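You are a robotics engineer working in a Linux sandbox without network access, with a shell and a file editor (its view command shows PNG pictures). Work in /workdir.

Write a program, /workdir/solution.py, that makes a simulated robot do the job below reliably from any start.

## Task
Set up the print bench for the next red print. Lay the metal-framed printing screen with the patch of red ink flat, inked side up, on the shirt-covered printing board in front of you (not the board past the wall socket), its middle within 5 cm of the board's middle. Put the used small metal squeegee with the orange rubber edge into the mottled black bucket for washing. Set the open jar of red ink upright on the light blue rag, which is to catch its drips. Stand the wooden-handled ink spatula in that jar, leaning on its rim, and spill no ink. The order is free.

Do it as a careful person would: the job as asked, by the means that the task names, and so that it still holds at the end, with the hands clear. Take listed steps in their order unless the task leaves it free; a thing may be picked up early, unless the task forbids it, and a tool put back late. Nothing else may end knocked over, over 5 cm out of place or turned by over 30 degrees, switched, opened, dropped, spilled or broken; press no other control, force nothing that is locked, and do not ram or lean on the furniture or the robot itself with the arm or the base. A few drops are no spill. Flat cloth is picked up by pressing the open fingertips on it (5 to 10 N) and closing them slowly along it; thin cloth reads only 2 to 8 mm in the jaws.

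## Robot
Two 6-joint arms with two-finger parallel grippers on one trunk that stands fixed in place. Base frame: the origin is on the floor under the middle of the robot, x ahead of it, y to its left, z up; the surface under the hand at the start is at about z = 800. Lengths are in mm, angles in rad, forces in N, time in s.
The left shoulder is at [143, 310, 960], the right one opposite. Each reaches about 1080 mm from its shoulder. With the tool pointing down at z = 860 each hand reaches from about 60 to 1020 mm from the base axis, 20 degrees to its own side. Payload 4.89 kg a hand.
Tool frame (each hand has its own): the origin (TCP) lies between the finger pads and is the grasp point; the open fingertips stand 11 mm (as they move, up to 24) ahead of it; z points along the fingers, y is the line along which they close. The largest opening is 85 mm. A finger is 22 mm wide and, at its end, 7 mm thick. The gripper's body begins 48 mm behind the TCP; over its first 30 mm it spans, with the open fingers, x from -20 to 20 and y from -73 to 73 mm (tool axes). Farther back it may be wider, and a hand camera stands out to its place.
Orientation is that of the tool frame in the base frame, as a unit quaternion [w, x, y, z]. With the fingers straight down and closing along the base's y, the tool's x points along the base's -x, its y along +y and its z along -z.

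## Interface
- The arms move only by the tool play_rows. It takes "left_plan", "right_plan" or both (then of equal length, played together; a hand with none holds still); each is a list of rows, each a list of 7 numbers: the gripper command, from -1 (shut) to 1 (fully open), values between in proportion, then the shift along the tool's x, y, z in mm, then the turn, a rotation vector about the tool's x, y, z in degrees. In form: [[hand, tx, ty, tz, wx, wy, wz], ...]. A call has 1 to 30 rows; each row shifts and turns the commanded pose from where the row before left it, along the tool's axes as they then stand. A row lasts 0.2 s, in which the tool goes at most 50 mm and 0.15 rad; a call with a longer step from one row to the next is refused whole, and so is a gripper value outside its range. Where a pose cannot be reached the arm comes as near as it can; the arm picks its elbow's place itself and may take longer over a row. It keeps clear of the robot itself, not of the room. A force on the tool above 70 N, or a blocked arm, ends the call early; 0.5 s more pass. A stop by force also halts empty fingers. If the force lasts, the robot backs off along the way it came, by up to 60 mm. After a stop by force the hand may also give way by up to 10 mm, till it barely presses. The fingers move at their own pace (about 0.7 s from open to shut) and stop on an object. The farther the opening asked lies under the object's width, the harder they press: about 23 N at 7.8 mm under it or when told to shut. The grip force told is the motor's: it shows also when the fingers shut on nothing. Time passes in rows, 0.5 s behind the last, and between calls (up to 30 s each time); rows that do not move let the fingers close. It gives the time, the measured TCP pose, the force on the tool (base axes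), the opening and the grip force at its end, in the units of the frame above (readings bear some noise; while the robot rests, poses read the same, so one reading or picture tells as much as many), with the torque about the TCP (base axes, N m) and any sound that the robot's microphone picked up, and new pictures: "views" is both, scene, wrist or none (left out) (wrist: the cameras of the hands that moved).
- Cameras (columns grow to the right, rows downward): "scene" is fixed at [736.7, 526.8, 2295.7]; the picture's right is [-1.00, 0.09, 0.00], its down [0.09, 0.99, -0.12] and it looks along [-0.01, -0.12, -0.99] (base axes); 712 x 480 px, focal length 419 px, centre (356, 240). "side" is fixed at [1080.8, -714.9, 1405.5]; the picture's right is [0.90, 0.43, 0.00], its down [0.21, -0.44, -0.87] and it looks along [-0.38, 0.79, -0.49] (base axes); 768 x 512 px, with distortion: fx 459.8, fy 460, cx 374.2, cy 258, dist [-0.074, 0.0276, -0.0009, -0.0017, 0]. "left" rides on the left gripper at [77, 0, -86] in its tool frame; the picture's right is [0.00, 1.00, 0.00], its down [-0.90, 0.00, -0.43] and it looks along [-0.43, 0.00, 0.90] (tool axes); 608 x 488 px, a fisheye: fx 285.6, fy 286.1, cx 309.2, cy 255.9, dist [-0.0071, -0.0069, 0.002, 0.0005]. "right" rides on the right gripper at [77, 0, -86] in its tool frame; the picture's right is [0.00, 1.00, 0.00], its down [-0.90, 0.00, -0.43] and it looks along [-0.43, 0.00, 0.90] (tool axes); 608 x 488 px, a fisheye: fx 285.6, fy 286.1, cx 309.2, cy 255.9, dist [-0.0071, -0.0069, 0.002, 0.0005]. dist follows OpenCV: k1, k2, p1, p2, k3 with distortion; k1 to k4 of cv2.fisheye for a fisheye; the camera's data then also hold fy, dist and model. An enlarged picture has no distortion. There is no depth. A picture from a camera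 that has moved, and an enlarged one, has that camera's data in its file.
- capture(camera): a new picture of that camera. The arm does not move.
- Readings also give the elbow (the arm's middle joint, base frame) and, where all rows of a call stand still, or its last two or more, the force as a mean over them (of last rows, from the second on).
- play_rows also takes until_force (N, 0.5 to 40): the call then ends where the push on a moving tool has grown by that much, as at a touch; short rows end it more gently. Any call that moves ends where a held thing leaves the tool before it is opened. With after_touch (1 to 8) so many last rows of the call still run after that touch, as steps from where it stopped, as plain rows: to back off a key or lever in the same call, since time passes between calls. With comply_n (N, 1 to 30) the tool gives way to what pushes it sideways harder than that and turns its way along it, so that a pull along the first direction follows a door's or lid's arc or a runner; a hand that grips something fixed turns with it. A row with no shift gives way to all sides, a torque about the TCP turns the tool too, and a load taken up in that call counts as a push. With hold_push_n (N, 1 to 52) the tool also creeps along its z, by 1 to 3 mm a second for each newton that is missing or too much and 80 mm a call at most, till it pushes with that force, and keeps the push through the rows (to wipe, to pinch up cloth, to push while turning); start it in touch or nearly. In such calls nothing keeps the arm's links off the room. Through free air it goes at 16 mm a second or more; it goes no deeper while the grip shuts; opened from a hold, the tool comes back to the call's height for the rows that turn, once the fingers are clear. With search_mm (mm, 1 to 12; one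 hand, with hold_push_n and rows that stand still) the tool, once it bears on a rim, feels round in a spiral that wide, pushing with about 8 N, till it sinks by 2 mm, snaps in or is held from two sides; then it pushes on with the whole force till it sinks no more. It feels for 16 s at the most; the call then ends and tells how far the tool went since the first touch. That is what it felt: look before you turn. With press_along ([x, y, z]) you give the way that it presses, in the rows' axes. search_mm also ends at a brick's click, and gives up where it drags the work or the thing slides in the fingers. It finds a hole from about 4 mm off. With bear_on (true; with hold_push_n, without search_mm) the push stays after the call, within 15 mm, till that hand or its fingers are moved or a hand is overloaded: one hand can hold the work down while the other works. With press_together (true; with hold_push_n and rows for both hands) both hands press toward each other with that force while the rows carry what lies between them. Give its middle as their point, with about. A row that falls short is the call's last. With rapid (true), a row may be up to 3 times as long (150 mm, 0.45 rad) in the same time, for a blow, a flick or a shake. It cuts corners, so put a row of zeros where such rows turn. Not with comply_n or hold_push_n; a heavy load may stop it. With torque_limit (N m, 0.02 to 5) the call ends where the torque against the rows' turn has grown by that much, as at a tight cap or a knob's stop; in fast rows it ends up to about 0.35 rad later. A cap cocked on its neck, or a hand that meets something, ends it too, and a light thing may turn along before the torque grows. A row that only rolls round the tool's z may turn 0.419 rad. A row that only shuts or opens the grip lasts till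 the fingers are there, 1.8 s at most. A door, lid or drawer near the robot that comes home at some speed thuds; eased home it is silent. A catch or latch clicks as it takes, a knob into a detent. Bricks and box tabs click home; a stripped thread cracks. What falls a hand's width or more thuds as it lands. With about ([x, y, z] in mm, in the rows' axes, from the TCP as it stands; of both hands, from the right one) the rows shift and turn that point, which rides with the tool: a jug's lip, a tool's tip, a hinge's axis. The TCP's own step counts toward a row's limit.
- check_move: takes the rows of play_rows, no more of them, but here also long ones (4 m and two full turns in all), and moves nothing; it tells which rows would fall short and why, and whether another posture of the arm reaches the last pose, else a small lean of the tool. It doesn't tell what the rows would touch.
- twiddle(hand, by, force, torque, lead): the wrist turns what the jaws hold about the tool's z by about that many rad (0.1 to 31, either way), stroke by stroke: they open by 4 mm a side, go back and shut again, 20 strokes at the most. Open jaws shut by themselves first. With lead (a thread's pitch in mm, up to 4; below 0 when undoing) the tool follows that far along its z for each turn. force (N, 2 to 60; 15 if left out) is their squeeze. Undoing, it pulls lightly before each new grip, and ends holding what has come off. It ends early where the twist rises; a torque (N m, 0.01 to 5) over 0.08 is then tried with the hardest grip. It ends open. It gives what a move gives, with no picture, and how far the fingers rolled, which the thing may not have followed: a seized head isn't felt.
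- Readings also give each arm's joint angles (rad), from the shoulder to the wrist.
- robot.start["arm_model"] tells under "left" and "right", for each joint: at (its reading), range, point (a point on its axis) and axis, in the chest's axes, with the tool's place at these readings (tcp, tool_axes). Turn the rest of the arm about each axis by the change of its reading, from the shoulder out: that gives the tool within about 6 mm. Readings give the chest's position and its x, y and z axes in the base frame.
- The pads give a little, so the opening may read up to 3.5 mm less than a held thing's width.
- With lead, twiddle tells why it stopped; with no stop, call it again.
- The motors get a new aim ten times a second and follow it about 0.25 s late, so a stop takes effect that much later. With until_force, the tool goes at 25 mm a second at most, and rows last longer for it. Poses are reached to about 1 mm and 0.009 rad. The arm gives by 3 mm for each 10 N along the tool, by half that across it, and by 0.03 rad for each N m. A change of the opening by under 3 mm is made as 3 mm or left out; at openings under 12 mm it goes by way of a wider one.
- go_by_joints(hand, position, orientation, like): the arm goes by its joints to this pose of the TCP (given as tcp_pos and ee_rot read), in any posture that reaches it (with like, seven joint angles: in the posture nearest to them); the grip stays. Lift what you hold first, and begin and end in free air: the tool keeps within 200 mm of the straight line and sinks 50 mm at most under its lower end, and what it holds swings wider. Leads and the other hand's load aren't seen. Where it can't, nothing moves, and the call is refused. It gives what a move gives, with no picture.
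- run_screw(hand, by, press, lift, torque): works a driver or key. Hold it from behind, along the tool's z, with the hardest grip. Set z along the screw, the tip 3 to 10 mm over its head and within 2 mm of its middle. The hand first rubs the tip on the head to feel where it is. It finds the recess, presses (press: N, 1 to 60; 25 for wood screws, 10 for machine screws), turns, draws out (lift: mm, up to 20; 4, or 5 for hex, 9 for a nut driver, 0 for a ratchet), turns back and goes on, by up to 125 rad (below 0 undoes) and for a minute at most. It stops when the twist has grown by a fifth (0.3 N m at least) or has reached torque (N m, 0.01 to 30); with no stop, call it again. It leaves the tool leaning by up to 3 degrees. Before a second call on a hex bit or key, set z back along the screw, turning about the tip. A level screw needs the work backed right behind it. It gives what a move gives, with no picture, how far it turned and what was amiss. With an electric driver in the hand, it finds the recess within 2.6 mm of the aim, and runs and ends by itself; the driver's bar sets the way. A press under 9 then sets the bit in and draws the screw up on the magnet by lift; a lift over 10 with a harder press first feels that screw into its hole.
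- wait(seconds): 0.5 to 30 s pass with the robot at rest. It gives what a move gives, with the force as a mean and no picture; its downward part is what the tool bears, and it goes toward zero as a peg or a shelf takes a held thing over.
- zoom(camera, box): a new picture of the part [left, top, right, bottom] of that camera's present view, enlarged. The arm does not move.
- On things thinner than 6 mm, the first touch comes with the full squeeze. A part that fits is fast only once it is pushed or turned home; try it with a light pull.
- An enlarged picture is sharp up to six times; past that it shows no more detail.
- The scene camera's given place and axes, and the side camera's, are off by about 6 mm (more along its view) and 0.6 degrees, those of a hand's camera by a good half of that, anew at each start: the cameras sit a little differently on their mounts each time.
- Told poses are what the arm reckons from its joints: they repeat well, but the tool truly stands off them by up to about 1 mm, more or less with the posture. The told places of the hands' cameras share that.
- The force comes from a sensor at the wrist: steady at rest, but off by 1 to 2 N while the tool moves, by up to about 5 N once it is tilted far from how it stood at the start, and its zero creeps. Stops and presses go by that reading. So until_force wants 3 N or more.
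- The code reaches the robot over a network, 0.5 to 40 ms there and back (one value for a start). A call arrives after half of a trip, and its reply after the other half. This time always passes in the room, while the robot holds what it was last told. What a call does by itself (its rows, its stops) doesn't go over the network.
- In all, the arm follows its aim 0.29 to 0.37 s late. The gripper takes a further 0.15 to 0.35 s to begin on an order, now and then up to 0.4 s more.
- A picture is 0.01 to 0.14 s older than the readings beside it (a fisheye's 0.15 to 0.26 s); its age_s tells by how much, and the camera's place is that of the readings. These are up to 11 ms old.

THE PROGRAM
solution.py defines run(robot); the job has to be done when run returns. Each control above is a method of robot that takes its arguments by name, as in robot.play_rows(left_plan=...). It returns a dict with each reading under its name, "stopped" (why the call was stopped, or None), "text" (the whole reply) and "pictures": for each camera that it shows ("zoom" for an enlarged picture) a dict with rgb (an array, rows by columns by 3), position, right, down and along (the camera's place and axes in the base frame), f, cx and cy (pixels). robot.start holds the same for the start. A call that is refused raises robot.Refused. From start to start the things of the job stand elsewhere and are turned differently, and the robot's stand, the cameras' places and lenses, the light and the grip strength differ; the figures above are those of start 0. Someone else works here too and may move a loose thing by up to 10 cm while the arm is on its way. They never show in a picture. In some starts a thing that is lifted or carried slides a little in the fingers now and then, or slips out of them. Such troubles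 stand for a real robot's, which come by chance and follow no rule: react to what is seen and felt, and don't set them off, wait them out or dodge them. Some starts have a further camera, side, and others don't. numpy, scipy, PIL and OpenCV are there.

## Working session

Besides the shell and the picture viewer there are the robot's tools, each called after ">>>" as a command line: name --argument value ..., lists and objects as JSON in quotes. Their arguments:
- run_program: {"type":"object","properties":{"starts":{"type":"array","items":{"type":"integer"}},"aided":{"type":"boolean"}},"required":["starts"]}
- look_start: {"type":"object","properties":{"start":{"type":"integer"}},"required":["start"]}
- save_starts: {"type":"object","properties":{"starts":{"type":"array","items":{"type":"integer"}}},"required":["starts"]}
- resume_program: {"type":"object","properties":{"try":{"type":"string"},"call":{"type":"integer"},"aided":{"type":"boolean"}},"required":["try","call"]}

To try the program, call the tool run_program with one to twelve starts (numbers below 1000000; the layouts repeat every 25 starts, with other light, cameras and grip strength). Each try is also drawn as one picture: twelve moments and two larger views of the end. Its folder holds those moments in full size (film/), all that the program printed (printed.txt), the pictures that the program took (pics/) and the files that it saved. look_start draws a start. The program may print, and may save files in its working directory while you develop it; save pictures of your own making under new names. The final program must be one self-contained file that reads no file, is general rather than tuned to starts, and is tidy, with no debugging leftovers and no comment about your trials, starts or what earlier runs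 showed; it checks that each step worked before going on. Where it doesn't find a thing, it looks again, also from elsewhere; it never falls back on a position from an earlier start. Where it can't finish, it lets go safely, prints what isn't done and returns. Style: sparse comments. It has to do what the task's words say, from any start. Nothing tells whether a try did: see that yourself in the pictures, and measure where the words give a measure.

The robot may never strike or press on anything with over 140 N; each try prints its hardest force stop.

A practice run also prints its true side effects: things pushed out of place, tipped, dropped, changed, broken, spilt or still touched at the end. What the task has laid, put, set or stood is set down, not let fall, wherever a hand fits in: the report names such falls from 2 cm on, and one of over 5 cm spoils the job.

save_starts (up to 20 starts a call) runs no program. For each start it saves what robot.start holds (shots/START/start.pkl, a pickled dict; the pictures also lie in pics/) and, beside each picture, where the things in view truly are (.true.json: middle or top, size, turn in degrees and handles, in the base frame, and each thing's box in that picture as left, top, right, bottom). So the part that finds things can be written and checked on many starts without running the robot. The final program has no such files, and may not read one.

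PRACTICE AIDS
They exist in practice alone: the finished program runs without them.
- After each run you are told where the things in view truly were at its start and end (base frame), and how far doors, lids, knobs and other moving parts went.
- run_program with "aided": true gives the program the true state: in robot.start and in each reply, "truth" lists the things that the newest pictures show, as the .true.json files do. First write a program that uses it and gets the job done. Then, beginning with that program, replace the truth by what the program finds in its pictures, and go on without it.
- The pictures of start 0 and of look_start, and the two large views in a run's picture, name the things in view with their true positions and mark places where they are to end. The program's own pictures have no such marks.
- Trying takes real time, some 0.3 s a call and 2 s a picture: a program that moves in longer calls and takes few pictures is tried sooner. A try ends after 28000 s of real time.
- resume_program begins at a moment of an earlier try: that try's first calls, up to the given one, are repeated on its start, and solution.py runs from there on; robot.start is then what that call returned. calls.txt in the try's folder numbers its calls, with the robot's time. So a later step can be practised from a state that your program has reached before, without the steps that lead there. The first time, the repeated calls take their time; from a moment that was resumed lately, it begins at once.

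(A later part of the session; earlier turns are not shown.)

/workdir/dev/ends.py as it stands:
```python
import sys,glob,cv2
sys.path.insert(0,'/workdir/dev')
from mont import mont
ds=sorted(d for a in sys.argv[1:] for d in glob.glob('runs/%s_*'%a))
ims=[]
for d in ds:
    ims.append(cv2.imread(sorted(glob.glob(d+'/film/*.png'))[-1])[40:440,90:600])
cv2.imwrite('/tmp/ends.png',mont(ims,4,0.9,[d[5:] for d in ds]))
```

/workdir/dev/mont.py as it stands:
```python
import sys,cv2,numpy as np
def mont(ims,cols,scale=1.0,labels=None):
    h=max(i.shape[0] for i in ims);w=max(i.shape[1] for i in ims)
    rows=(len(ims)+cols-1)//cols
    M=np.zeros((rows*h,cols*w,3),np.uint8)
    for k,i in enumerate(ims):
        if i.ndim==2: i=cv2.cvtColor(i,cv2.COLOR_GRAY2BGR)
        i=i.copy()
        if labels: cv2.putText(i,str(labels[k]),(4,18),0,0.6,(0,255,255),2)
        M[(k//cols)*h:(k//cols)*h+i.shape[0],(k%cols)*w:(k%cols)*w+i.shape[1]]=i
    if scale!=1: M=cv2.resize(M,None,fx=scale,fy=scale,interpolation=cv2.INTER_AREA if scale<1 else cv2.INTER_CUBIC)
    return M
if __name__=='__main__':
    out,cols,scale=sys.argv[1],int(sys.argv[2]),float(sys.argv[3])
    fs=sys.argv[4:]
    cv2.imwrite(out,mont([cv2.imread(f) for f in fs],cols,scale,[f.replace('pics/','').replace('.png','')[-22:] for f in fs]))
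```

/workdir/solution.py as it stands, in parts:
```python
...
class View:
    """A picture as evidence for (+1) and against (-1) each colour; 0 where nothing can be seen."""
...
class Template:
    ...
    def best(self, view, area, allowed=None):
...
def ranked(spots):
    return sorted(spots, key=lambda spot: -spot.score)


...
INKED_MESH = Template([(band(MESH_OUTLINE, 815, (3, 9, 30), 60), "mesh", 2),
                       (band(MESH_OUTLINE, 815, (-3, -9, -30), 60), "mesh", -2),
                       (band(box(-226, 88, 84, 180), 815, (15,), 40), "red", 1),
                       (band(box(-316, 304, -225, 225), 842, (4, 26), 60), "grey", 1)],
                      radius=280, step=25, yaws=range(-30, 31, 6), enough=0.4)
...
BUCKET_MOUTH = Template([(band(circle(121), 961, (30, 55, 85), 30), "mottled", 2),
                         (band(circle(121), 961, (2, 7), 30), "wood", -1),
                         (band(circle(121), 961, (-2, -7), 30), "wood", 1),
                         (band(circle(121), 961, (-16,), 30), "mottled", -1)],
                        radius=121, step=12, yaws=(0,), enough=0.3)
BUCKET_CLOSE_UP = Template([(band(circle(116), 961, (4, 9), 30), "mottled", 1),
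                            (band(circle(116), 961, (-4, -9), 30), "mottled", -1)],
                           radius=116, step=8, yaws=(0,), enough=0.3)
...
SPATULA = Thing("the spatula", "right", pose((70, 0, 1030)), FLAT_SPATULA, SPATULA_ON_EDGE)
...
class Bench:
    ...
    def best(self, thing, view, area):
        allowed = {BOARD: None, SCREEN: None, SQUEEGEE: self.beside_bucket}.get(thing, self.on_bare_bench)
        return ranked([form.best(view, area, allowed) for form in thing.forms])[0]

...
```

>>> run_program --starts '[153,154,155,156,157,158,160,161,162,163,164,165]'

```text
start 153: the program ran to its end; ended at 241 s after 128 calls; force stops 0; side effects: none; picture: runs/052_start153/film.png
truly, at the start (base frame, mm): inking screen middle [931.0, 730.0, 827.0], turned -90.0 degrees; left platen top [928.0, 90.0, 812.0], turned -90.0 degrees; small squeegee middle [411.0, 920.0, 810.0], turned 119.0 degrees; small bucket middle [450.0, 453.0, 880.0], turned -1.0 degrees; red ink jar middle [359.0, -23.0, 843.0], turned -55.0 degrees; wiping rag middle [450.0, 161.0, 802.0], its own corners [[345.0, 248.0, 800.0], [360.0, 57.0, 800.0], [551.0, 76.0, 800.0], [535.0, 265.0, 800.0]], 96% lying open; ink spatula middle [363.0, -150.0, 808.0], turned 0.0 degrees; red jar top [359.0, -23.0, 804.0], turned -55.0 degrees
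truly, at the end (base frame, mm): inking screen middle [916.0, 90.0, 829.0], turned -90.0 degrees; left platen top [928.0, 90.0, 812.0], turned -90.0 degrees; small squeegee middle [451.0, 456.0, 859.0], turned 2.0 degrees; small bucket middle [450.0, 453.0, 880.0], turned -1.0 degrees; red ink jar middle [445.0, 160.0, 843.0], turned -47.0 degrees; wiping rag middle [450.0, 161.0, 801.0], its own corners [[344.0, 250.0, 800.0], [359.0, 56.0, 800.0], [552.0, 75.0, 800.0], [537.0, 268.0, 800.0]], 99% lying open; ink spatula middle [442.0, 129.0, 878.0], turned 86.0 degrees; red jar top [445.0, 160.0, 805.0], turned -47.0 degrees
The bench is set up.

start 154: the program ran to its end; ended at 231 s after 111 calls; force stops 0; side effects: none; picture: runs/052_start154/film.png
truly, at the start (base frame, mm): inking screen middle [981.0, 730.0, 827.0], turned -90.0 degrees; left platen top [978.0, 90.0, 812.0], turned -90.0 degrees; small squeegee middle [480.0, 756.0, 810.0], turned -72.0 degrees; small bucket middle [449.0, 444.0, 880.0], turned 170.0 degrees; red ink jar middle [463.0, -31.0, 843.0], turned -153.0 degrees; wiping rag middle [500.0, 161.0, 802.0], its own corners [[395.0, 248.0, 800.0], [410.0, 57.0, 800.0], [601.0, 76.0, 800.0], [585.0, 265.0, 800.0]], 96% lying open; ink spatula middle [413.0, -150.0, 808.0], turned 0.0 degrees; red jar top [463.0, -31.0, 804.0], turned -153.0 degrees
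truly, at the end (base frame, mm): inking screen middle [965.0, 90.0, 829.0], turned -90.0 degrees; left platen top [978.0, 90.0, 812.0], turned -90.0 degrees; small squeegee middle [455.0, 427.0, 859.0], turned -7.0 degrees; small bucket middle [449.0, 444.0, 880.0], turned 170.0 degrees; red ink jar middle [513.0, 150.0, 843.0], turned -161.0 degrees; wiping rag middle [501.0, 161.0, 801.0], its own corners [[394.0, 250.0, 800.0], [410.0, 55.0, 800.0], [603.0, 76.0, 800.0], [587.0, 268.0, 800.0]], 99% lying open; ink spatula middle [520.0, 119.0, 878.0], turned 97.0 degrees; red jar top [513.0, 150.0, 805.0], turned -161.0 degrees
The bench is set up.

start 155: the program ran to its end; ended at 244 s after 119 calls; force stops 0; side effects: none; picture: runs/052_start155/film.png
truly, at the start (base frame, mm): inking screen middle [981.0, 680.0, 827.0], turned -90.0 degrees; left platen top [978.0, 40.0, 812.0], turned -90.0 degrees; small squeegee middle [529.0, 837.0, 810.0], turned 142.0 degrees; small bucket middle [487.0, 451.0, 880.0], turned 67.0 degrees; red ink jar middle [434.0, -78.0, 843.0], turned -178.0 degrees; wiping rag middle [500.0, 111.0, 802.0], its own corners [[395.0, 198.0, 800.0], [410.0, 7.0, 800.0], [601.0, 26.0, 800.0], [585.0, 215.0, 800.0]], 96% lying open; ink spatula middle [413.0, -200.0, 808.0], turned 0.0 degrees; red jar top [434.0, -78.0, 804.0], turned -178.0 degrees
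truly, at the end (base frame, mm): inking screen middle [974.0, 46.0, 829.0], turned -90.0 degrees; left platen top [978.0, 40.0, 812.0], turned -90.0 degrees; small squeegee middle [483.0, 456.0, 859.0], turned 19.0 degrees; small bucket middle [487.0, 451.0, 880.0], turned 67.0 degrees; red ink jar middle [502.0, 107.0, 843.0], turned -179.0 degrees; wiping rag middle [500.0, 111.0, 801.0], its own corners [[394.0, 200.0, 800.0], [409.0, 6.0, 800.0], [602.0, 25.0, 800.0], [587.0, 218.0, 800.0]], 99% lying open; ink spatula middle [503.0, 76.0, 879.0], turned 91.0 degrees; red jar top [502.0, 107.0, 805.0], turned -179.0 degrees
The bench is set up.

start 156: the program ran to its end; ended at 222 s after 112 calls; force stops 0; side effects: none; picture: runs/052_start156/film.png
truly, at the start (base frame, mm): inking screen middle [931.0, 730.0, 827.0], turned -90.0 degrees; left platen top [928.0, 90.0, 812.0], turned -90.0 degrees; small squeegee middle [375.0, 779.0, 810.0], turned 24.0 degrees; small bucket middle [435.0, 456.0, 880.0], turned -90.0 degrees; red ink jar middle [436.0, -13.0, 843.0], turned -98.0 degrees; wiping rag middle [450.0, 161.0, 802.0], its own corners [[345.0, 248.0, 800.0], [360.0, 57.0, 800.0], [551.0, 76.0, 800.0], [535.0, 265.0, 800.0]], 96% lying open; ink spatula middle [363.0, -150.0, 808.0], turned 0.0 degrees; red jar top [436.0, -13.0, 804.0], turned -98.0 degrees
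truly, at the end (base frame, mm): inking screen middle [917.0, 83.0, 829.0], turned -90.0 degrees; left platen top [928.0, 90.0, 812.0], turned -90.0 degrees; small squeegee middle [438.0, 450.0, 859.0], turned -55.0 degrees; small bucket middle [435.0, 456.0, 880.0], turned -90.0 degrees; red ink jar middle [457.0, 149.0, 843.0], turned -104.0 degrees; wiping rag middle [450.0, 161.0, 801.0], its own corners [[344.0, 250.0, 800.0], [359.0, 56.0, 800.0], [553.0, 75.0, 800.0], [537.0, 268.0, 800.0]], 99% lying open; ink spatula middle [459.0, 118.0, 878.0], turned 91.0 degrees; red jar top [457.0, 149.0, 805.0], turned -104.0 degrees
The bench is set up.

start 157: the program ran to its end; ended at 225 s after 103 calls; force stops 0; side effects: none; picture: runs/052_start157/film.png
truly, at the start (base frame, mm): inking screen middle [981.0, 780.0, 827.0], turned -90.0 degrees; left platen top [978.0, 140.0, 812.0], turned -90.0 degrees; small squeegee middle [427.0, 815.0, 810.0], turned 12.0 degrees; small bucket middle [500.0, 470.0, 880.0], turned -90.0 degrees; red ink jar middle [500.0, 10.0, 843.0], turned -90.0 degrees; wiping rag middle [500.0, 211.0, 802.0], its own corners [[395.0, 298.0, 800.0], [410.0, 107.0, 800.0], [601.0, 126.0, 800.0], [585.0, 315.0, 800.0]], 96% lying open; ink spatula middle [413.0, -100.0, 808.0], turned 0.0 degrees; red jar top [500.0, 10.0, 804.0], turned -90.0 degrees
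truly, at the end (base frame, mm): inking screen middle [966.0, 138.0, 829.0], turned -90.0 degrees; left platen top [978.0, 140.0, 812.0], turned -90.0 degrees; small squeegee middle [501.0, 453.0, 859.0], turned 16.0 degrees; small bucket middle [500.0, 470.0, 880.0], turned -90.0 degrees; red ink jar middle [514.0, 197.0, 843.0], turned -106.0 degrees; wiping rag middle [500.0, 211.0, 801.0], its own corners [[394.0, 300.0, 800.0], [409.0, 106.0, 800.0], [603.0, 125.0, 800.0], [587.0, 318.0, 800.0]], 99% lying open; ink spatula middle [515.0, 166.0, 878.0], turned 90.0 degrees; red jar top [514.0, 197.0, 805.0], turned -106.0 degrees
The bench is set up.

start 158: the program ran to its end; ended at 331 s after 158 calls; force stops 0; side effects: none; picture: runs/052_start158/film.png
truly, at the start (base frame, mm): inking screen middle [981.0, 780.0, 827.0], turned -90.0 degrees; left platen top [978.0, 140.0, 812.0], turned -90.0 degrees; small squeegee middle [481.0, 806.0, 810.0], turned -180.0 degrees; small bucket middle [482.0, 493.0, 880.0], turned 145.0 degrees; red ink jar middle [552.0, 25.0, 843.0], turned -158.0 degrees; wiping rag middle [500.0, 211.0, 802.0], its own corners [[395.0, 298.0, 800.0], [410.0, 107.0, 800.0], [601.0, 126.0, 800.0], [585.0, 315.0, 800.0]], 96% lying open; ink spatula middle [413.0, -100.0, 808.0], turned 0.0 degrees; red jar top [552.0, 25.0, 804.0], turned -158.0 degrees
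truly, at the end (base frame, mm): inking screen middle [967.0, 139.0, 829.0], turned -90.0 degrees; left platen top [978.0, 140.0, 812.0], turned -90.0 degrees; small squeegee middle [484.0, 498.0, 859.0], turned -1.0 degrees; small bucket middle [482.0, 493.0, 880.0], turned 145.0 degrees; red ink jar middle [506.0, 214.0, 843.0], turned -165.0 degrees; wiping rag middle [500.0, 212.0, 801.0], its own corners [[394.0, 301.0, 800.0], [410.0, 106.0, 800.0], [602.0, 125.0, 800.0], [587.0, 318.0, 800.0]], 98% lying open; ink spatula middle [507.0, 183.0, 878.0], turned 90.0 degrees; red jar top [506.0, 214.0, 805.0], turned -165.0 degrees
The bench is set up.

start 160: the program ran to its end; ended at 218 s after 103 calls; force stops 0; side effects: none; picture: runs/052_start160/film.png
truly, at the start (base frame, mm): inking screen middle [981.0, 730.0, 827.0], turned -90.0 degrees; left platen top [978.0, 90.0, 812.0], turned -90.0 degrees; small squeegee middle [526.0, 857.0, 810.0], turned 12.0 degrees; small bucket middle [483.0, 455.0, 880.0], turned -134.0 degrees; red ink jar middle [446.0, -248.0, 843.0], turned 94.0 degrees; wiping rag middle [500.0, 161.0, 802.0], its own corners [[395.0, 248.0, 800.0], [410.0, 57.0, 800.0], [601.0, 76.0, 800.0], [585.0, 265.0, 800.0]], 96% lying open; ink spatula middle [413.0, -150.0, 808.0], turned 0.0 degrees; red jar top [446.0, -248.0, 804.0], turned 94.0 degrees
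truly, at the end (base frame, mm): inking screen middle [968.0, 92.0, 829.0], turned -90.0 degrees; left platen top [978.0, 90.0, 812.0], turned -90.0 degrees; small squeegee middle [466.0, 443.0, 859.0], turned 7.0 degrees; small bucket middle [483.0, 455.0, 880.0], turned -134.0 degrees; red ink jar middle [508.0, 155.0, 843.0], turned 87.0 degrees; wiping rag middle [500.0, 161.0, 801.0], its own corners [[394.0, 250.0, 800.0], [409.0, 56.0, 800.0], [603.0, 76.0, 800.0], [587.0, 268.0, 800.0]], 99% lying open; ink spatula middle [510.0, 123.0, 878.0], turned 94.0 degrees; red jar top [508.0, 155.0, 805.0], turned 87.0 degrees
The bench is set up.

start 161: the program ran to its end; ended at 267 s after 136 calls; force stops 0; side effects: none; picture: runs/052_start161/film.png
truly, at the start (base frame, mm): inking screen middle [981.0, 680.0, 827.0], turned -90.0 degrees; left platen top [978.0, 40.0, 812.0], turned -90.0 degrees; small squeegee middle [562.0, 798.0, 810.0], turned 67.0 degrees; small bucket middle [495.0, 427.0, 880.0], turned 16.0 degrees; red ink jar middle [537.0, -100.0, 843.0], turned 5.0 degrees; wiping rag middle [500.0, 111.0, 802.0], its own corners [[395.0, 198.0, 800.0], [410.0, 7.0, 800.0], [601.0, 26.0, 800.0], [585.0, 215.0, 800.0]], 96% lying open; ink spatula middle [413.0, -200.0, 808.0], turned 0.0 degrees; red jar top [537.0, -100.0, 804.0], turned 5.0 degrees
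truly, at the end (base frame, mm): inking screen middle [972.0, 40.0, 829.0], turned -90.0 degrees; left platen top [978.0, 40.0, 812.0], turned -90.0 degrees; small squeegee middle [493.0, 424.0, 859.0], turned -63.0 degrees; small bucket middle [495.0, 427.0, 880.0], turned 16.0 degrees; red ink jar middle [494.0, 117.0, 843.0], turned 9.0 degrees; wiping rag middle [500.0, 112.0, 801.0], its own corners [[393.0, 201.0, 800.0], [410.0, 6.0, 800.0], [602.0, 26.0, 800.0], [587.0, 218.0, 800.0]], 98% lying open; ink spatula middle [493.0, 86.0, 878.0], turned 88.0 degrees; red jar top [494.0, 117.0, 805.0], turned 9.0 degrees
The bench is set up.

start 162: the program ran to its end; ended at 237 s after 119 calls; force stops 0; side effects: none; picture: runs/052_start162/film.png
truly, at the start (base frame, mm): inking screen middle [989.0, 802.0, 827.0], turned -90.0 degrees; left platen top [978.0, 140.0, 812.0], turned -90.0 degrees; small squeegee middle [551.0, 970.0, 810.0], turned 30.0 degrees; small bucket middle [485.0, 508.0, 880.0], turned 57.0 degrees; red ink jar middle [415.0, 29.0, 843.0], turned 173.0 degrees; wiping rag middle [500.0, 211.0, 802.0], its own corners [[395.0, 298.0, 800.0], [410.0, 107.0, 800.0], [601.0, 126.0, 800.0], [585.0, 315.0, 800.0]], 96% lying open; ink spatula middle [413.0, -100.0, 808.0], turned 0.0 degrees; red jar top [415.0, 29.0, 804.0], turned 173.0 degrees
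truly, at the end (base frame, mm): inking screen middle [971.0, 144.0, 829.0], turned -90.0 degrees; left platen top [978.0, 140.0, 812.0], turned -90.0 degrees; small squeegee middle [484.0, 501.0, 859.0], turned -95.0 degrees; small bucket middle [485.0, 508.0, 880.0], turned 57.0 degrees; red ink jar middle [499.0, 209.0, 843.0], turned 172.0 degrees; wiping rag middle [500.0, 211.0, 801.0], its own corners [[394.0, 300.0, 800.0], [409.0, 106.0, 800.0], [602.0, 125.0, 800.0], [587.0, 318.0, 800.0]], 99% lying open; ink spatula middle [497.0, 178.0, 878.0], turned 90.0 degrees; red jar top [499.0, 209.0, 805.0], turned 172.0 degrees
The bench is set up.

start 163: the program ran to its end; ended at 259 s after 127 calls; force stops 0; side effects: none; picture: runs/052_start163/film.png
truly, at the start (base frame, mm): inking screen middle [931.0, 780.0, 827.0], turned -90.0 degrees; left platen top [928.0, 140.0, 812.0], turned -90.0 degrees; small squeegee middle [367.0, 774.0, 810.0], turned 56.0 degrees; small bucket middle [475.0, 478.0, 880.0], turned -179.0 degrees; red ink jar middle [385.0, 19.0, 843.0], turned 104.0 degrees; wiping rag middle [450.0, 211.0, 802.0], its own corners [[345.0, 298.0, 800.0], [360.0, 107.0, 800.0], [551.0, 126.0, 800.0], [535.0, 315.0, 800.0]], 96% lying open; ink spatula middle [363.0, -100.0, 808.0], turned 0.0 degrees; red jar top [385.0, 19.0, 804.0], turned 104.0 degrees
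truly, at the end (base frame, mm): inking screen middle [915.0, 139.0, 829.0], turned -90.0 degrees; left platen top [928.0, 140.0, 812.0], turned -90.0 degrees; small squeegee middle [477.0, 468.0, 859.0], turned -4.0 degrees; small bucket middle [475.0, 478.0, 880.0], turned -179.0 degrees; red ink jar middle [448.0, 217.0, 843.0], turned 105.0 degrees; wiping rag middle [450.0, 211.0, 801.0], its own corners [[344.0, 300.0, 800.0], [360.0, 106.0, 800.0], [552.0, 125.0, 800.0], [537.0, 318.0, 800.0]], 98% lying open; ink spatula middle [448.0, 186.0, 878.0], turned 90.0 degrees; red jar top [448.0, 217.0, 805.0], turned 105.0 degrees
The bench is set up.

start 164: the program ran to its end; ended at 241 s after 123 calls; force stops 0; side effects: none; picture: runs/052_start164/film.png
truly, at the start (base frame, mm): inking screen middle [881.0, 530.0, 827.0], turned -90.0 degrees; left platen top [878.0, -110.0, 812.0], turned -90.0 degrees; small squeegee middle [438.0, 718.0, 810.0], turned 175.0 degrees; small bucket middle [367.0, 287.0, 880.0], turned -176.0 degrees; red ink jar middle [388.0, -223.0, 843.0], turned 83.0 degrees; wiping rag middle [400.0, -39.0, 802.0], its own corners [[295.0, 48.0, 800.0], [310.0, -143.0, 800.0], [501.0, -124.0, 800.0], [485.0, 65.0, 800.0]], 96% lying open; ink spatula middle [313.0, -350.0, 808.0], turned 0.0 degrees; red jar top [388.0, -223.0, 804.0], turned 83.0 degrees
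truly, at the end (base frame, mm): inking screen middle [866.0, -108.0, 829.0], turned -90.0 degrees; left platen top [878.0, -110.0, 812.0], turned -90.0 degrees; small squeegee middle [388.0, 284.0, 859.0], turned -15.0 degrees; small bucket middle [389.0, 279.0, 880.0], turned -176.0 degrees; red ink jar middle [403.0, -47.0, 843.0], turned 78.0 degrees; wiping rag middle [400.0, -40.0, 801.0], its own corners [[294.0, 50.0, 800.0], [308.0, -145.0, 800.0], [502.0, -126.0, 800.0], [487.0, 66.0, 800.0]], 100% lying open; ink spatula middle [403.0, -78.0, 878.0], turned 91.0 degrees; red jar top [403.0, -47.0, 805.0], turned 78.0 degrees
The bench is set up.

start 165: the program ran to its end; ended at 239 s after 128 calls; force stops 0; side effects: none; picture: runs/052_start165/film.png
truly, at the start (base frame, mm): inking screen middle [881.0, 630.0, 827.0], turned -90.0 degrees; left platen top [878.0, -10.0, 812.0], turned -90.0 degrees; small squeegee middle [434.0, 704.0, 810.0], turned -150.0 degrees; small bucket middle [347.0, 310.0, 880.0], turned -177.0 degrees; red ink jar middle [446.0, -130.0, 843.0], turned 57.0 degrees; wiping rag middle [400.0, 61.0, 802.0], its own corners [[295.0, 148.0, 800.0], [310.0, -43.0, 800.0], [501.0, -24.0, 800.0], [485.0, 165.0, 800.0]], 96% lying open; ink spatula middle [313.0, -250.0, 808.0], turned 0.0 degrees; red jar top [446.0, -130.0, 804.0], turned 57.0 degrees
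truly, at the end (base frame, mm): inking screen middle [865.0, -12.0, 829.0], turned -90.0 degrees; left platen top [878.0, -10.0, 812.0], turned -90.0 degrees; small squeegee middle [412.0, 337.0, 859.0], turned -15.0 degrees; small bucket middle [407.0, 330.0, 880.0], turned -177.0 degrees; red ink jar middle [397.0, 61.0, 843.0], turned 58.0 degrees; wiping rag middle [400.0, 61.0, 801.0], its own corners [[294.0, 150.0, 800.0], [309.0, -44.0, 800.0], [502.0, -25.0, 800.0], [487.0, 168.0, 800.0]], 98% lying open; ink spatula middle [396.0, 30.0, 879.0], turned 90.0 degrees; red jar top [397.0, 61.0, 805.0], turned 58.0 degrees
The bench is set up.
```

```bash
cd /workdir; python dev/ends.py 052; ls runs/052_start165 runs/052_start165/pics | head -80; sed -n 1,40p runs/052_start165/calls.txt | cut -c1-220
```

```text
runs/052_start165:
calls.txt
film
film.png
pics
printed.txt
solution.py

runs/052_start165/pics:
000_left.json
000_left.png
000_right.json
000_right.png
000_scene.json
000_scene.png
000_side.json
000_side.png
003_scene.json
003_scene.png
005_left.json
005_left.png
008_left.json
008_left.png
010_left.json
010_left.png
013_left.json
013_left.png
015_left.json
015_left.png
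018_left.json
018_left.png
028_left.json
028_left.png
038_left.json
038_left.png
048_left.json
048_left.png
057_left.json
057_left.png
066_left.json
066_left.png
070_right.json
070_right.png
072_right.json
072_right.png
075_right.json
075_right.png
087_right.json
087_right.png
091_left.json
091_left.png
092_scene.json
092_scene.png
094_scene.json
094_scene.png
108_left.json
108_left.png
109_scene.json
109_scene.png
113_scene.json
113_scene.png
131_left.json
131_left.png
135_right.json
135_right.png
137_right.json
137_right.png
140_right.json
140_right.png
142_right.json
142_right.png
148_right.json
148_right.png
155_right.json
155_right.png
1 1.8 s play_rows
2 4.6 s play_rows
3 4.6 s capture
4 8.4 s play_rows
5 8.4 s capture
6 11.6 s play_rows
7 11.6 s capture
8 14.8 s play_rows
9 14.8 s capture
10 17.1 s play_rows
11 17.1 s capture
12 18.9 s play_rows
13 19.0 s capture
14 24.5 s play_rows
15 24.5 s capture
16 27.1 s play_rows
17 28.1 s play_rows
18 30.5 s play_rows
19 31.7 s play_rows
20 34.9 s play_rows
21 36.1 s play_rows
22 37.9 s play_rows
23 37.9 s capture
24 40.3 s play_rows
25 41.1 s play_rows
26 43.6 s play_rows
27 44.8 s play_rows
28 47.4 s play_rows
29 48.6 s play_rows
30 50.4 s play_rows
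31 50.4 s capture
32 52.2 s play_rows
33 53.2 s play_rows
34 55.8 s play_rows
35 57.0 s play_rows
36 57.9 s play_rows
37 59.1 s play_rows
38 60.9 s play_rows
39 60.9 s capture
40 63.9 s play_rows
```

View /tmp/ends.png

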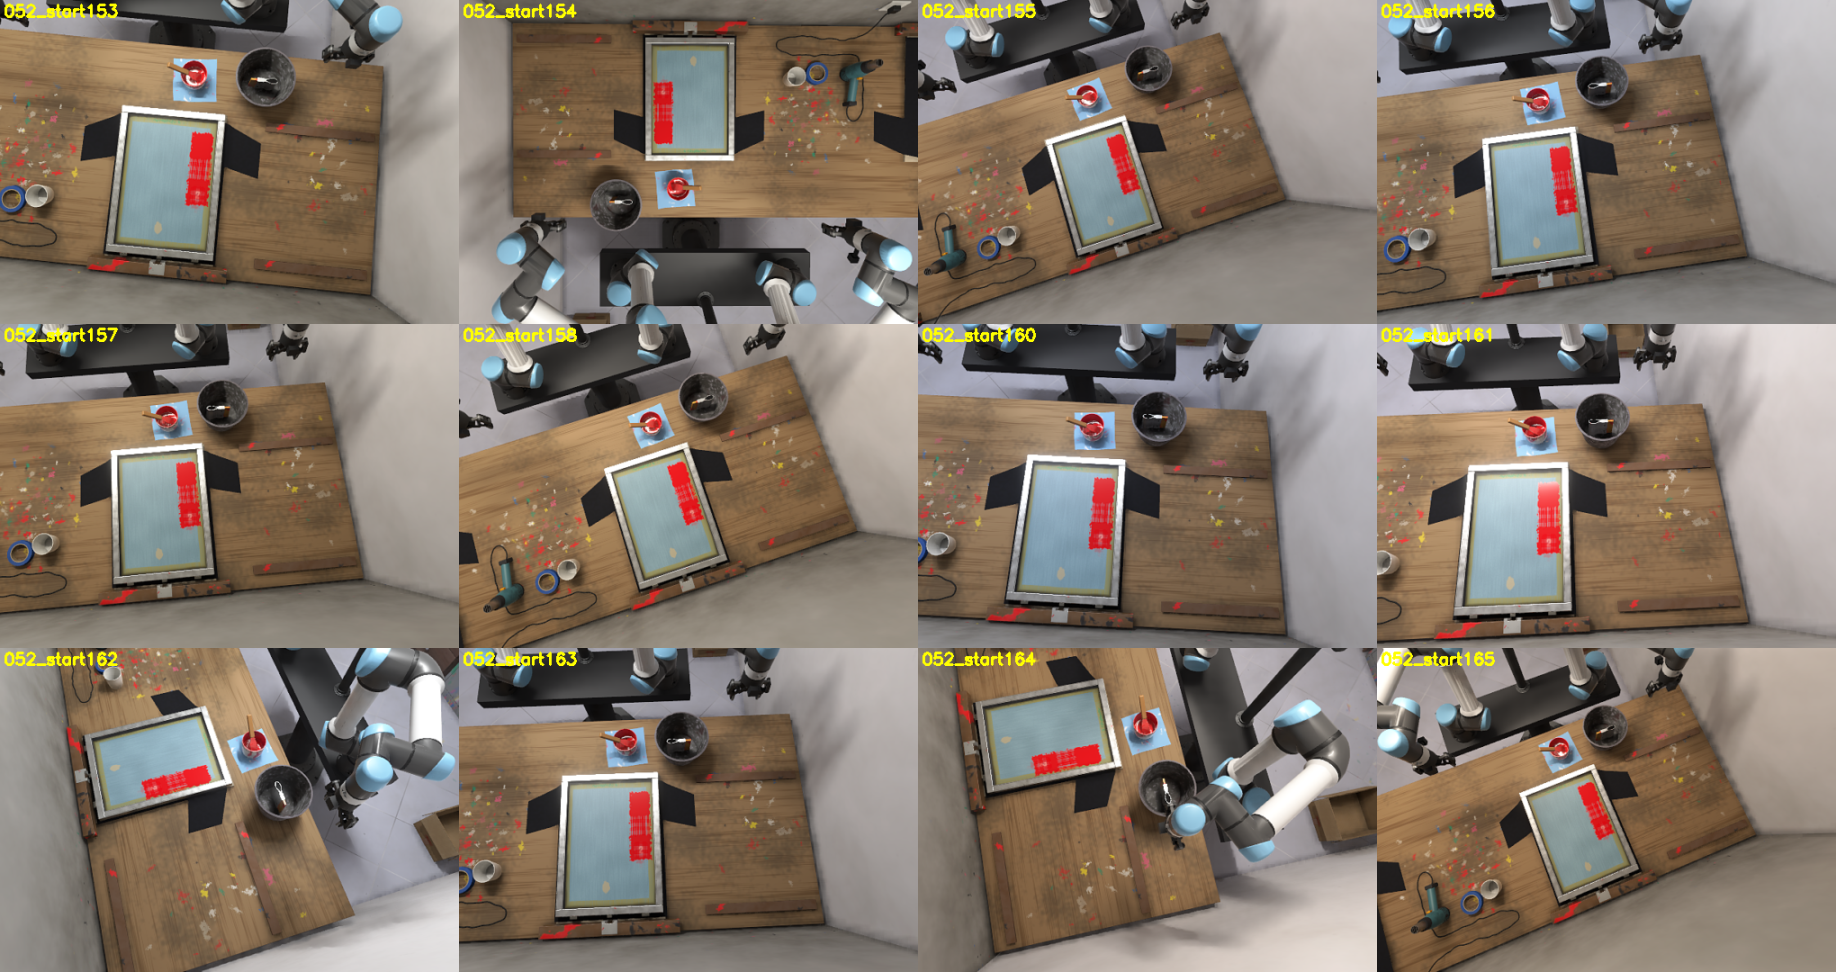

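View /workdir/runs/052_start165/film.png

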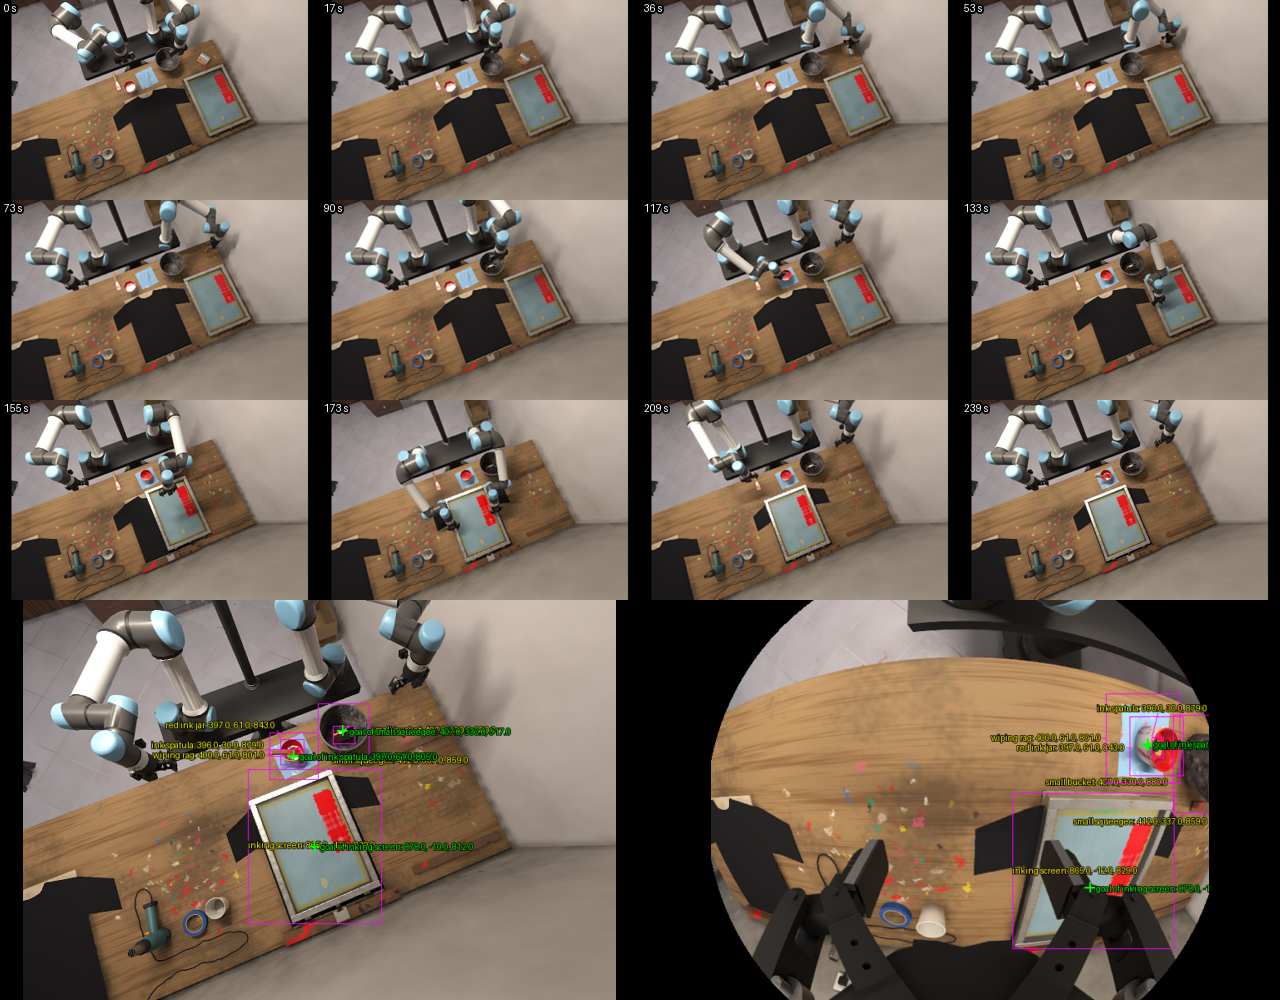

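```bash
cd /workdir; cat > /tmp/chk.py <<'E'
import json,sys,glob,numpy as np
from PIL import Image
sys.path.insert(0,'/workdir')
import solution as S
def load(p):
    d=json.load(open(p.replace('.png','.json')))
    d['rgb']=np.array(Image.open(p).convert('RGB'))
    return d
base='runs/052_start165/pics/'
for n in ['000_scene','003_scene','005_left','008_left','010_left','013_left','015_left','092_scene']:
    d=load(base+n+'.png')
    try:
        v=S.View(d)
        s=S.BUCKET_MOUTH.best(v,(250,520,200,450)); c=S.BUCKET_CLOSE_UP.best(v,(250,520,200,450))
        print(n,np.round(d['position']),np.round(s[:4],1),np.round(c[:4],1))
    except Exception as e: print(n,e,list(d))
E
python /tmp/chk.py
for s in 153 154 155 156 157 158 160 161 162 163 164 165; do echo $s $(ls runs/052_start$s/pics | grep png | grep -v ^000 | sed 's/.png//; s/_left/L/; s/_right/R/; s/_scene/S/' | tr '\n' ' '); done; cat runs/052_start*/printed.txt | sort | uniq -c
```

```text
000_scene [ 915.    6. 2248.] [350.8 307.5   0.    1.8] [360.3 304.5   0.    1.3]
003_scene [ 915.    6. 2248.] [365.2 309.2   0.    1.9] [360.5 304.2   0.    1.3]
005_left [ 529.   34. 1183.] [5.02e+02 3.95e+02 0.00e+00 2.00e-01] [5.14e+02 2.08e+02 0.00e+00 3.00e-01]
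008_left [ 345.  307. 1278.] [346.7 310.3   0.    1.9] [352.3 311.2   0.    2.3]
010_left [ 270.  311. 1092.] [405.3 327.2   0.    1. ] [404.3 329.2   0.    1.4]
013_left [ 341.  311. 1276.] [409.5 329.7   0.    2.3] [407.7 330.5   0.    2.6]
015_left [ 402.  330. 1276.] [406.5 332.    0.    2.1] [409.8 330.9   0.    2.7]
092_scene [ 915.    6. 2248.] [409.5 330.8   0.    2.1] [414.8 325.7   0.    1.5]
153 004S 006L 009L 012L 022L 032L 042L 052L 061L 070L 074R 076R 079R 091R 095L 096S 098S 112L 113S 117S 133L 137R 139R 141R 144R 149R 156R
154 003S 005L 008L 011L 021L 031L 041L 049L 053R 055R 058R 071R 075L 076S 078S 093L 094S 098S 113L 117R 119R 121R 124R 129R 137R
155 003S 005L 008L 011L 021L 031L 041L 051L 059L 063R 065R 068R 080R 084L 085S 087S 102L 103S 107S 122L 126R 128R 131R 133R 139R 146R
156 003S 005L 008L 011L 021L 031L 041L 050L 054R 056R 059R 072R 076L 077S 079S 094L 095S 099S 114L 118R 120R 123R 125R 131R 138R
157 004S 006L 009L 012L 022L 032L 040L 044R 046R 049R 062R 066L 067S 069S 084L 085S 089S 104L 108R 110R 113R 115R 121R 128R
158 004S 006L 009L 012L 022L 033L 042L 051L 055R 057R 060R 073R 077L 078S 080S 095L 096S 100S 114L 115S 118S 130L 131S 134S 149L 152R 154R 157R 159R 168R 170R 172R 174R 177R 182R 189R
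160 003S 005L 008L 011L 021L 031L 039L 043R 045R 048R 062R 066L 067S 069S 084L 085S 089S 104L 108R 110R 113R 115R 121R 128R
161 003S 005L 008L 011L 021L 031L 042L 051L 060L 064R 066R 069R 081R 085L 086S 088S 103L 104S 108S 123L 127R 129R 131R 134R 143R 145R 147R 149R 151R 157R 164R
162 004S 006L 009L 012L 022L 032L 042L 051L 060L 064R 066R 069R 081R 085L 086S 088S 103L 104S 108S 123L 127R 129R 131R 134R 139R 146R
163 004S 006L 009L 012L 022L 032L 043L 053L 062L 071L 075R 077R 079R 092R 096L 097S 099S 113L 114S 118S 133L 137R 139R 141R 144R 149R 156R
164 003S 005L 008L 010L 023L 026L 036L 046L 055L 064L 068R 070R 073R 085R 089L 090S 092S 106L 107S 111S 126L 130R 132R 135R 137R 143R 150R
165 003S 005L 008L 010L 013L 015L 018L 028L 038L 048L 057L 066L 070R 072R 075R 087R 091L 092S 094S 108L 109S 113S 131L 135R 137R 140R 142R 148R 155R
     12 The bench is set up.
```

View /workdir/runs/052_start158/film.png

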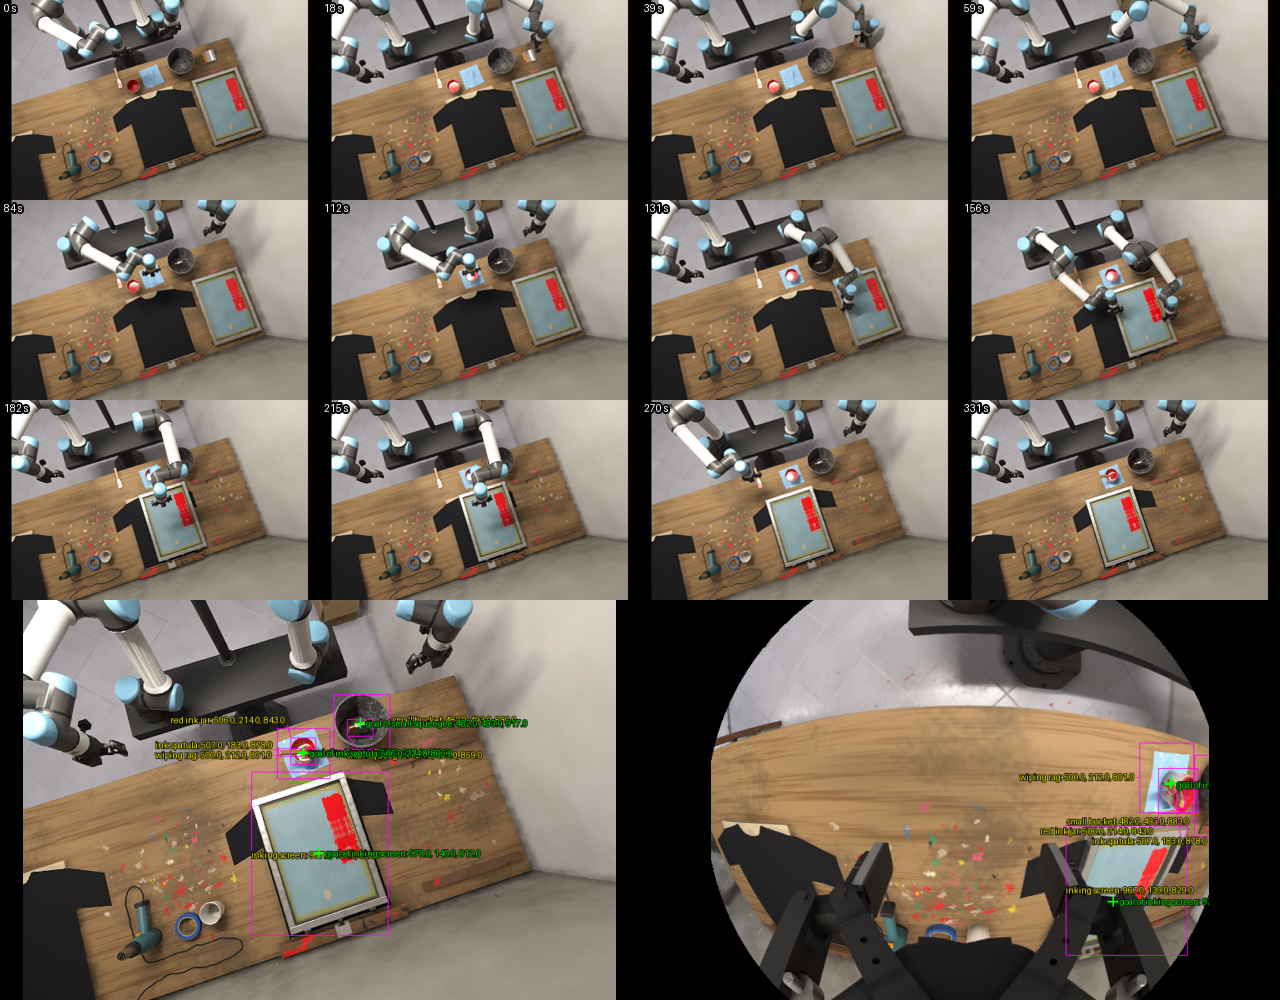

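```bash
cd /workdir; a=runs/052_start158/pics; b=runs/052_start161/pics; python dev/mont.py /tmp/m.png 4 0.62 $a/096_scene.png $a/115_scene.png $a/131_scene.png $a/149_left.png $a/157_right.png $a/159_right.png $a/172_right.png $a/174_right.png $b/131_right.png $b/134_right.png $b/147_right.png $b/149_right.png; sed -n 118,130p runs/052_start158/calls.txt | tr '\n' ';'; echo; sed -n 128,140p runs/052_start158/calls.txt | tr '\n' ';'
cat > /tmp/chk2.py <<'E'
import json,sys,numpy as np
from PIL import Image
sys.path.insert(0,'/workdir')
import solution as S
def load(p):
    d=json.load(open(p.replace('.png','.json')))
    d['rgb']=np.array(Image.open(p).convert('RGB'))
    return d
for n in ['095','114','130','149']:
    print(n,np.round(S.INKED_MESH.best(S.View(load(f'runs/052_start158/pics/{n}_left.png')),(850,1100,0,500))[:4],1))
for r,ns in (('158',['157','159','172','174','177']),('161',['131','134','147','149','151'])):
  for n in ns:
    v=S.View(load(f'runs/052_start{r}/pics/{n}_right.png'))
    print(r,n,np.round(S.ranked([f.best(v,(330,640,-350,100)) for f in S.SPATULA.forms])[0][:4],1))
E
python /tmp/chk2.py
```

```text
118 244.3 s play_rows;119 248.6 s play_rows;120 252.1 s play_rows;121 252.1 s capture;122 256.5 s play_rows;123 261.2 s play_rows;124 261.3 s capture;125 262.6 s play_rows;126 262.6 s capture;127 270.4 s play_rows;128 270.4 s capture;129 274.4 s play_rows;130 274.4 s capture;
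128 270.4 s capture;129 274.4 s play_rows;130 274.4 s capture;131 276.2 s play_rows;132 277.9 s play_rows;133 280.2 s play_rows;134 282.6 s play_rows;135 284.1 s play_rows;136 285.2 s play_rows;137 288.9 s play_rows;138 288.9 s capture;139 290.3 s play_rows;140 290.3 s capture;095 [9.562e+02 3.640e+02 1.000e-01 1.900e+00]
114 [ 9.635e+02  2.660e+02 -3.000e-01  1.900e+00]
130 [ 9.635e+02  2.662e+02 -5.000e-01  1.900e+00]
149 [ 9.688e+02  1.400e+02 -2.000e-01  1.900e+00]
158 157 [415.1 -96.9  -0.7   1.6]
158 159 [415.5 -98.3   0.    1.4]
158 172 [ 469.7 -149.2    0.     1.4]
158 174 [ 468.5 -148.8   -0.7    1.4]
158 177 [ 4.692e+02 -1.500e+02  3.000e-01  1.400e+00]
161 131 [ 4.111e+02 -1.960e+02  3.000e-01  1.600e+00]
161 134 [ 417.7 -196.     0.     1.3]
161 147 [ 484.  -238.3    0.7    1.4]
161 149 [ 484.  -237.5    0.     1.5]
161 151 [ 488.3 -238.3    0.5    1.5]
```

View /tmp/m.png

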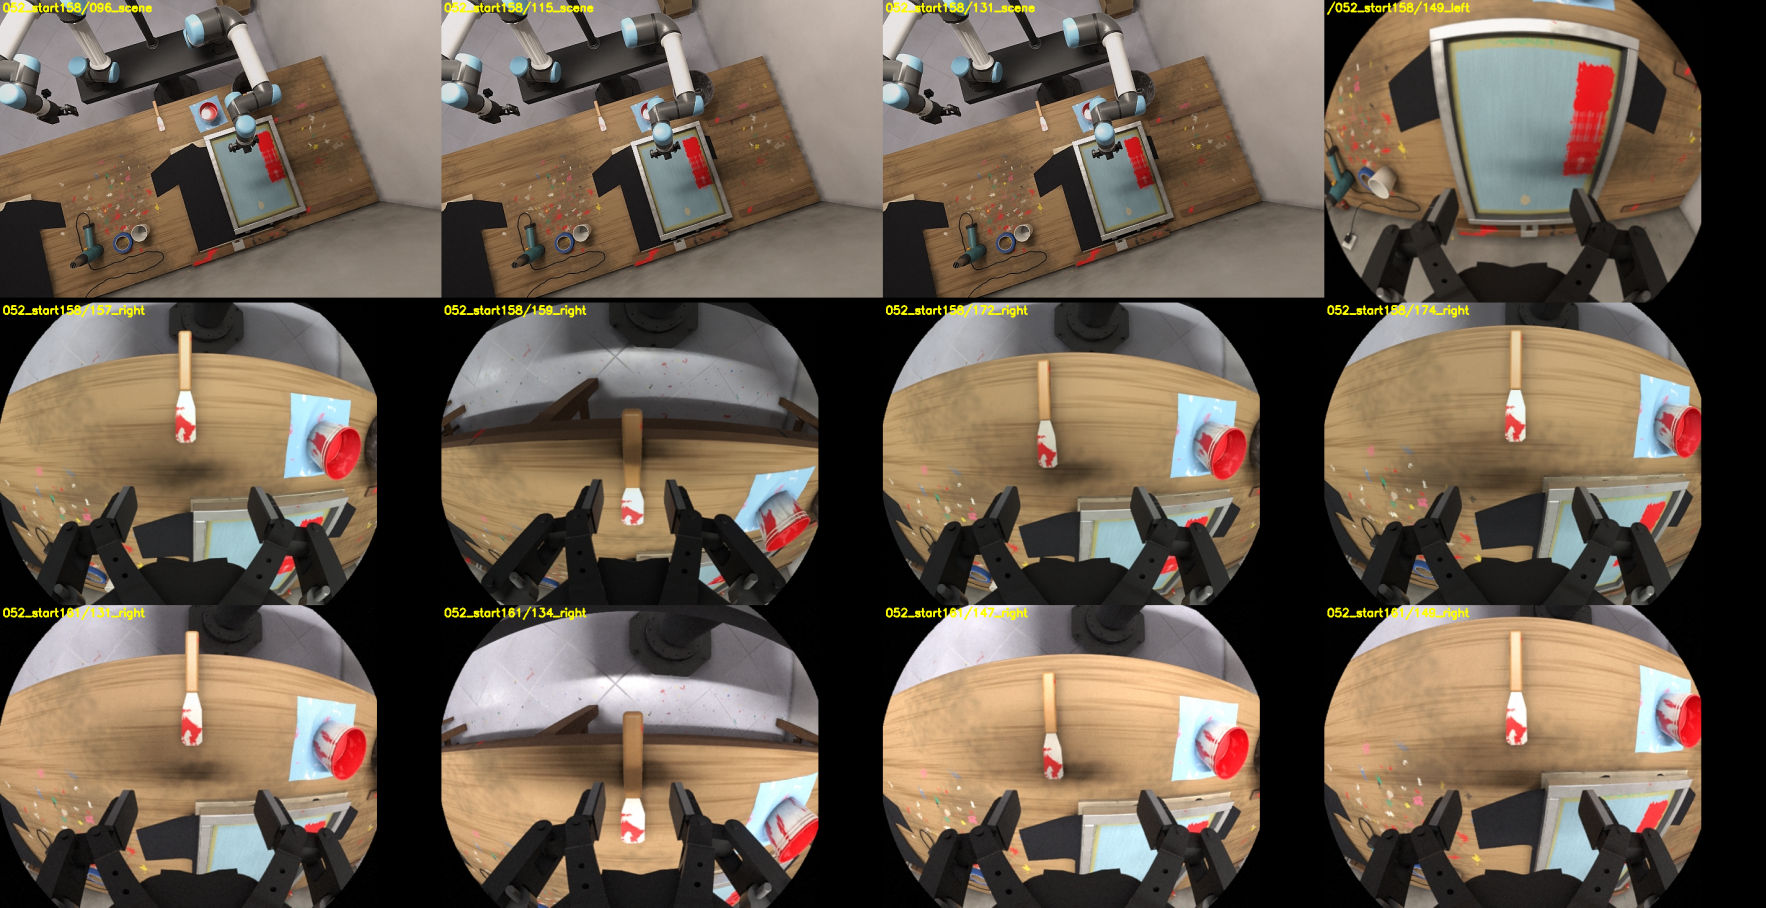

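```bash
cd /workdir; md5sum solution.py runs/052_start153/solution.py runs/052_start165/solution.py; grep -n "^import\|^from\|print(\|open(\|truth" solution.py; python - <<'E'
import math
s=[((916,90),(928,90)),((965,90),(978,90)),((974,46),(978,40)),((917,83),(928,90)),((966,138),(978,140)),((967,139),(978,140)),((968,92),(978,90)),((972,40),(978,40)),((971,144),(978,140)),((915,139),(928,140)),((866,-108),(878,-110)),((865,-12),(878,-10))]
print('screen off board middle, max mm',round(max(math.dist(*p) for p in s),1))
E
```

```text
ec804c7942b99227a4b792d950668260  solution.py
ec804c7942b99227a4b792d950668260  runs/052_start153/solution.py
ec804c7942b99227a4b792d950668260  runs/052_start165/solution.py
2:from collections import namedtuple
4:import cv2
5:import numpy as np
6:from scipy.spatial.transform import Rotation
973:                print("Trouble:", trouble)
988:    print("Not done: " + "; ".join(undone) if undone else "The bench is set up.")
screen off board middle, max mm 13.2
```

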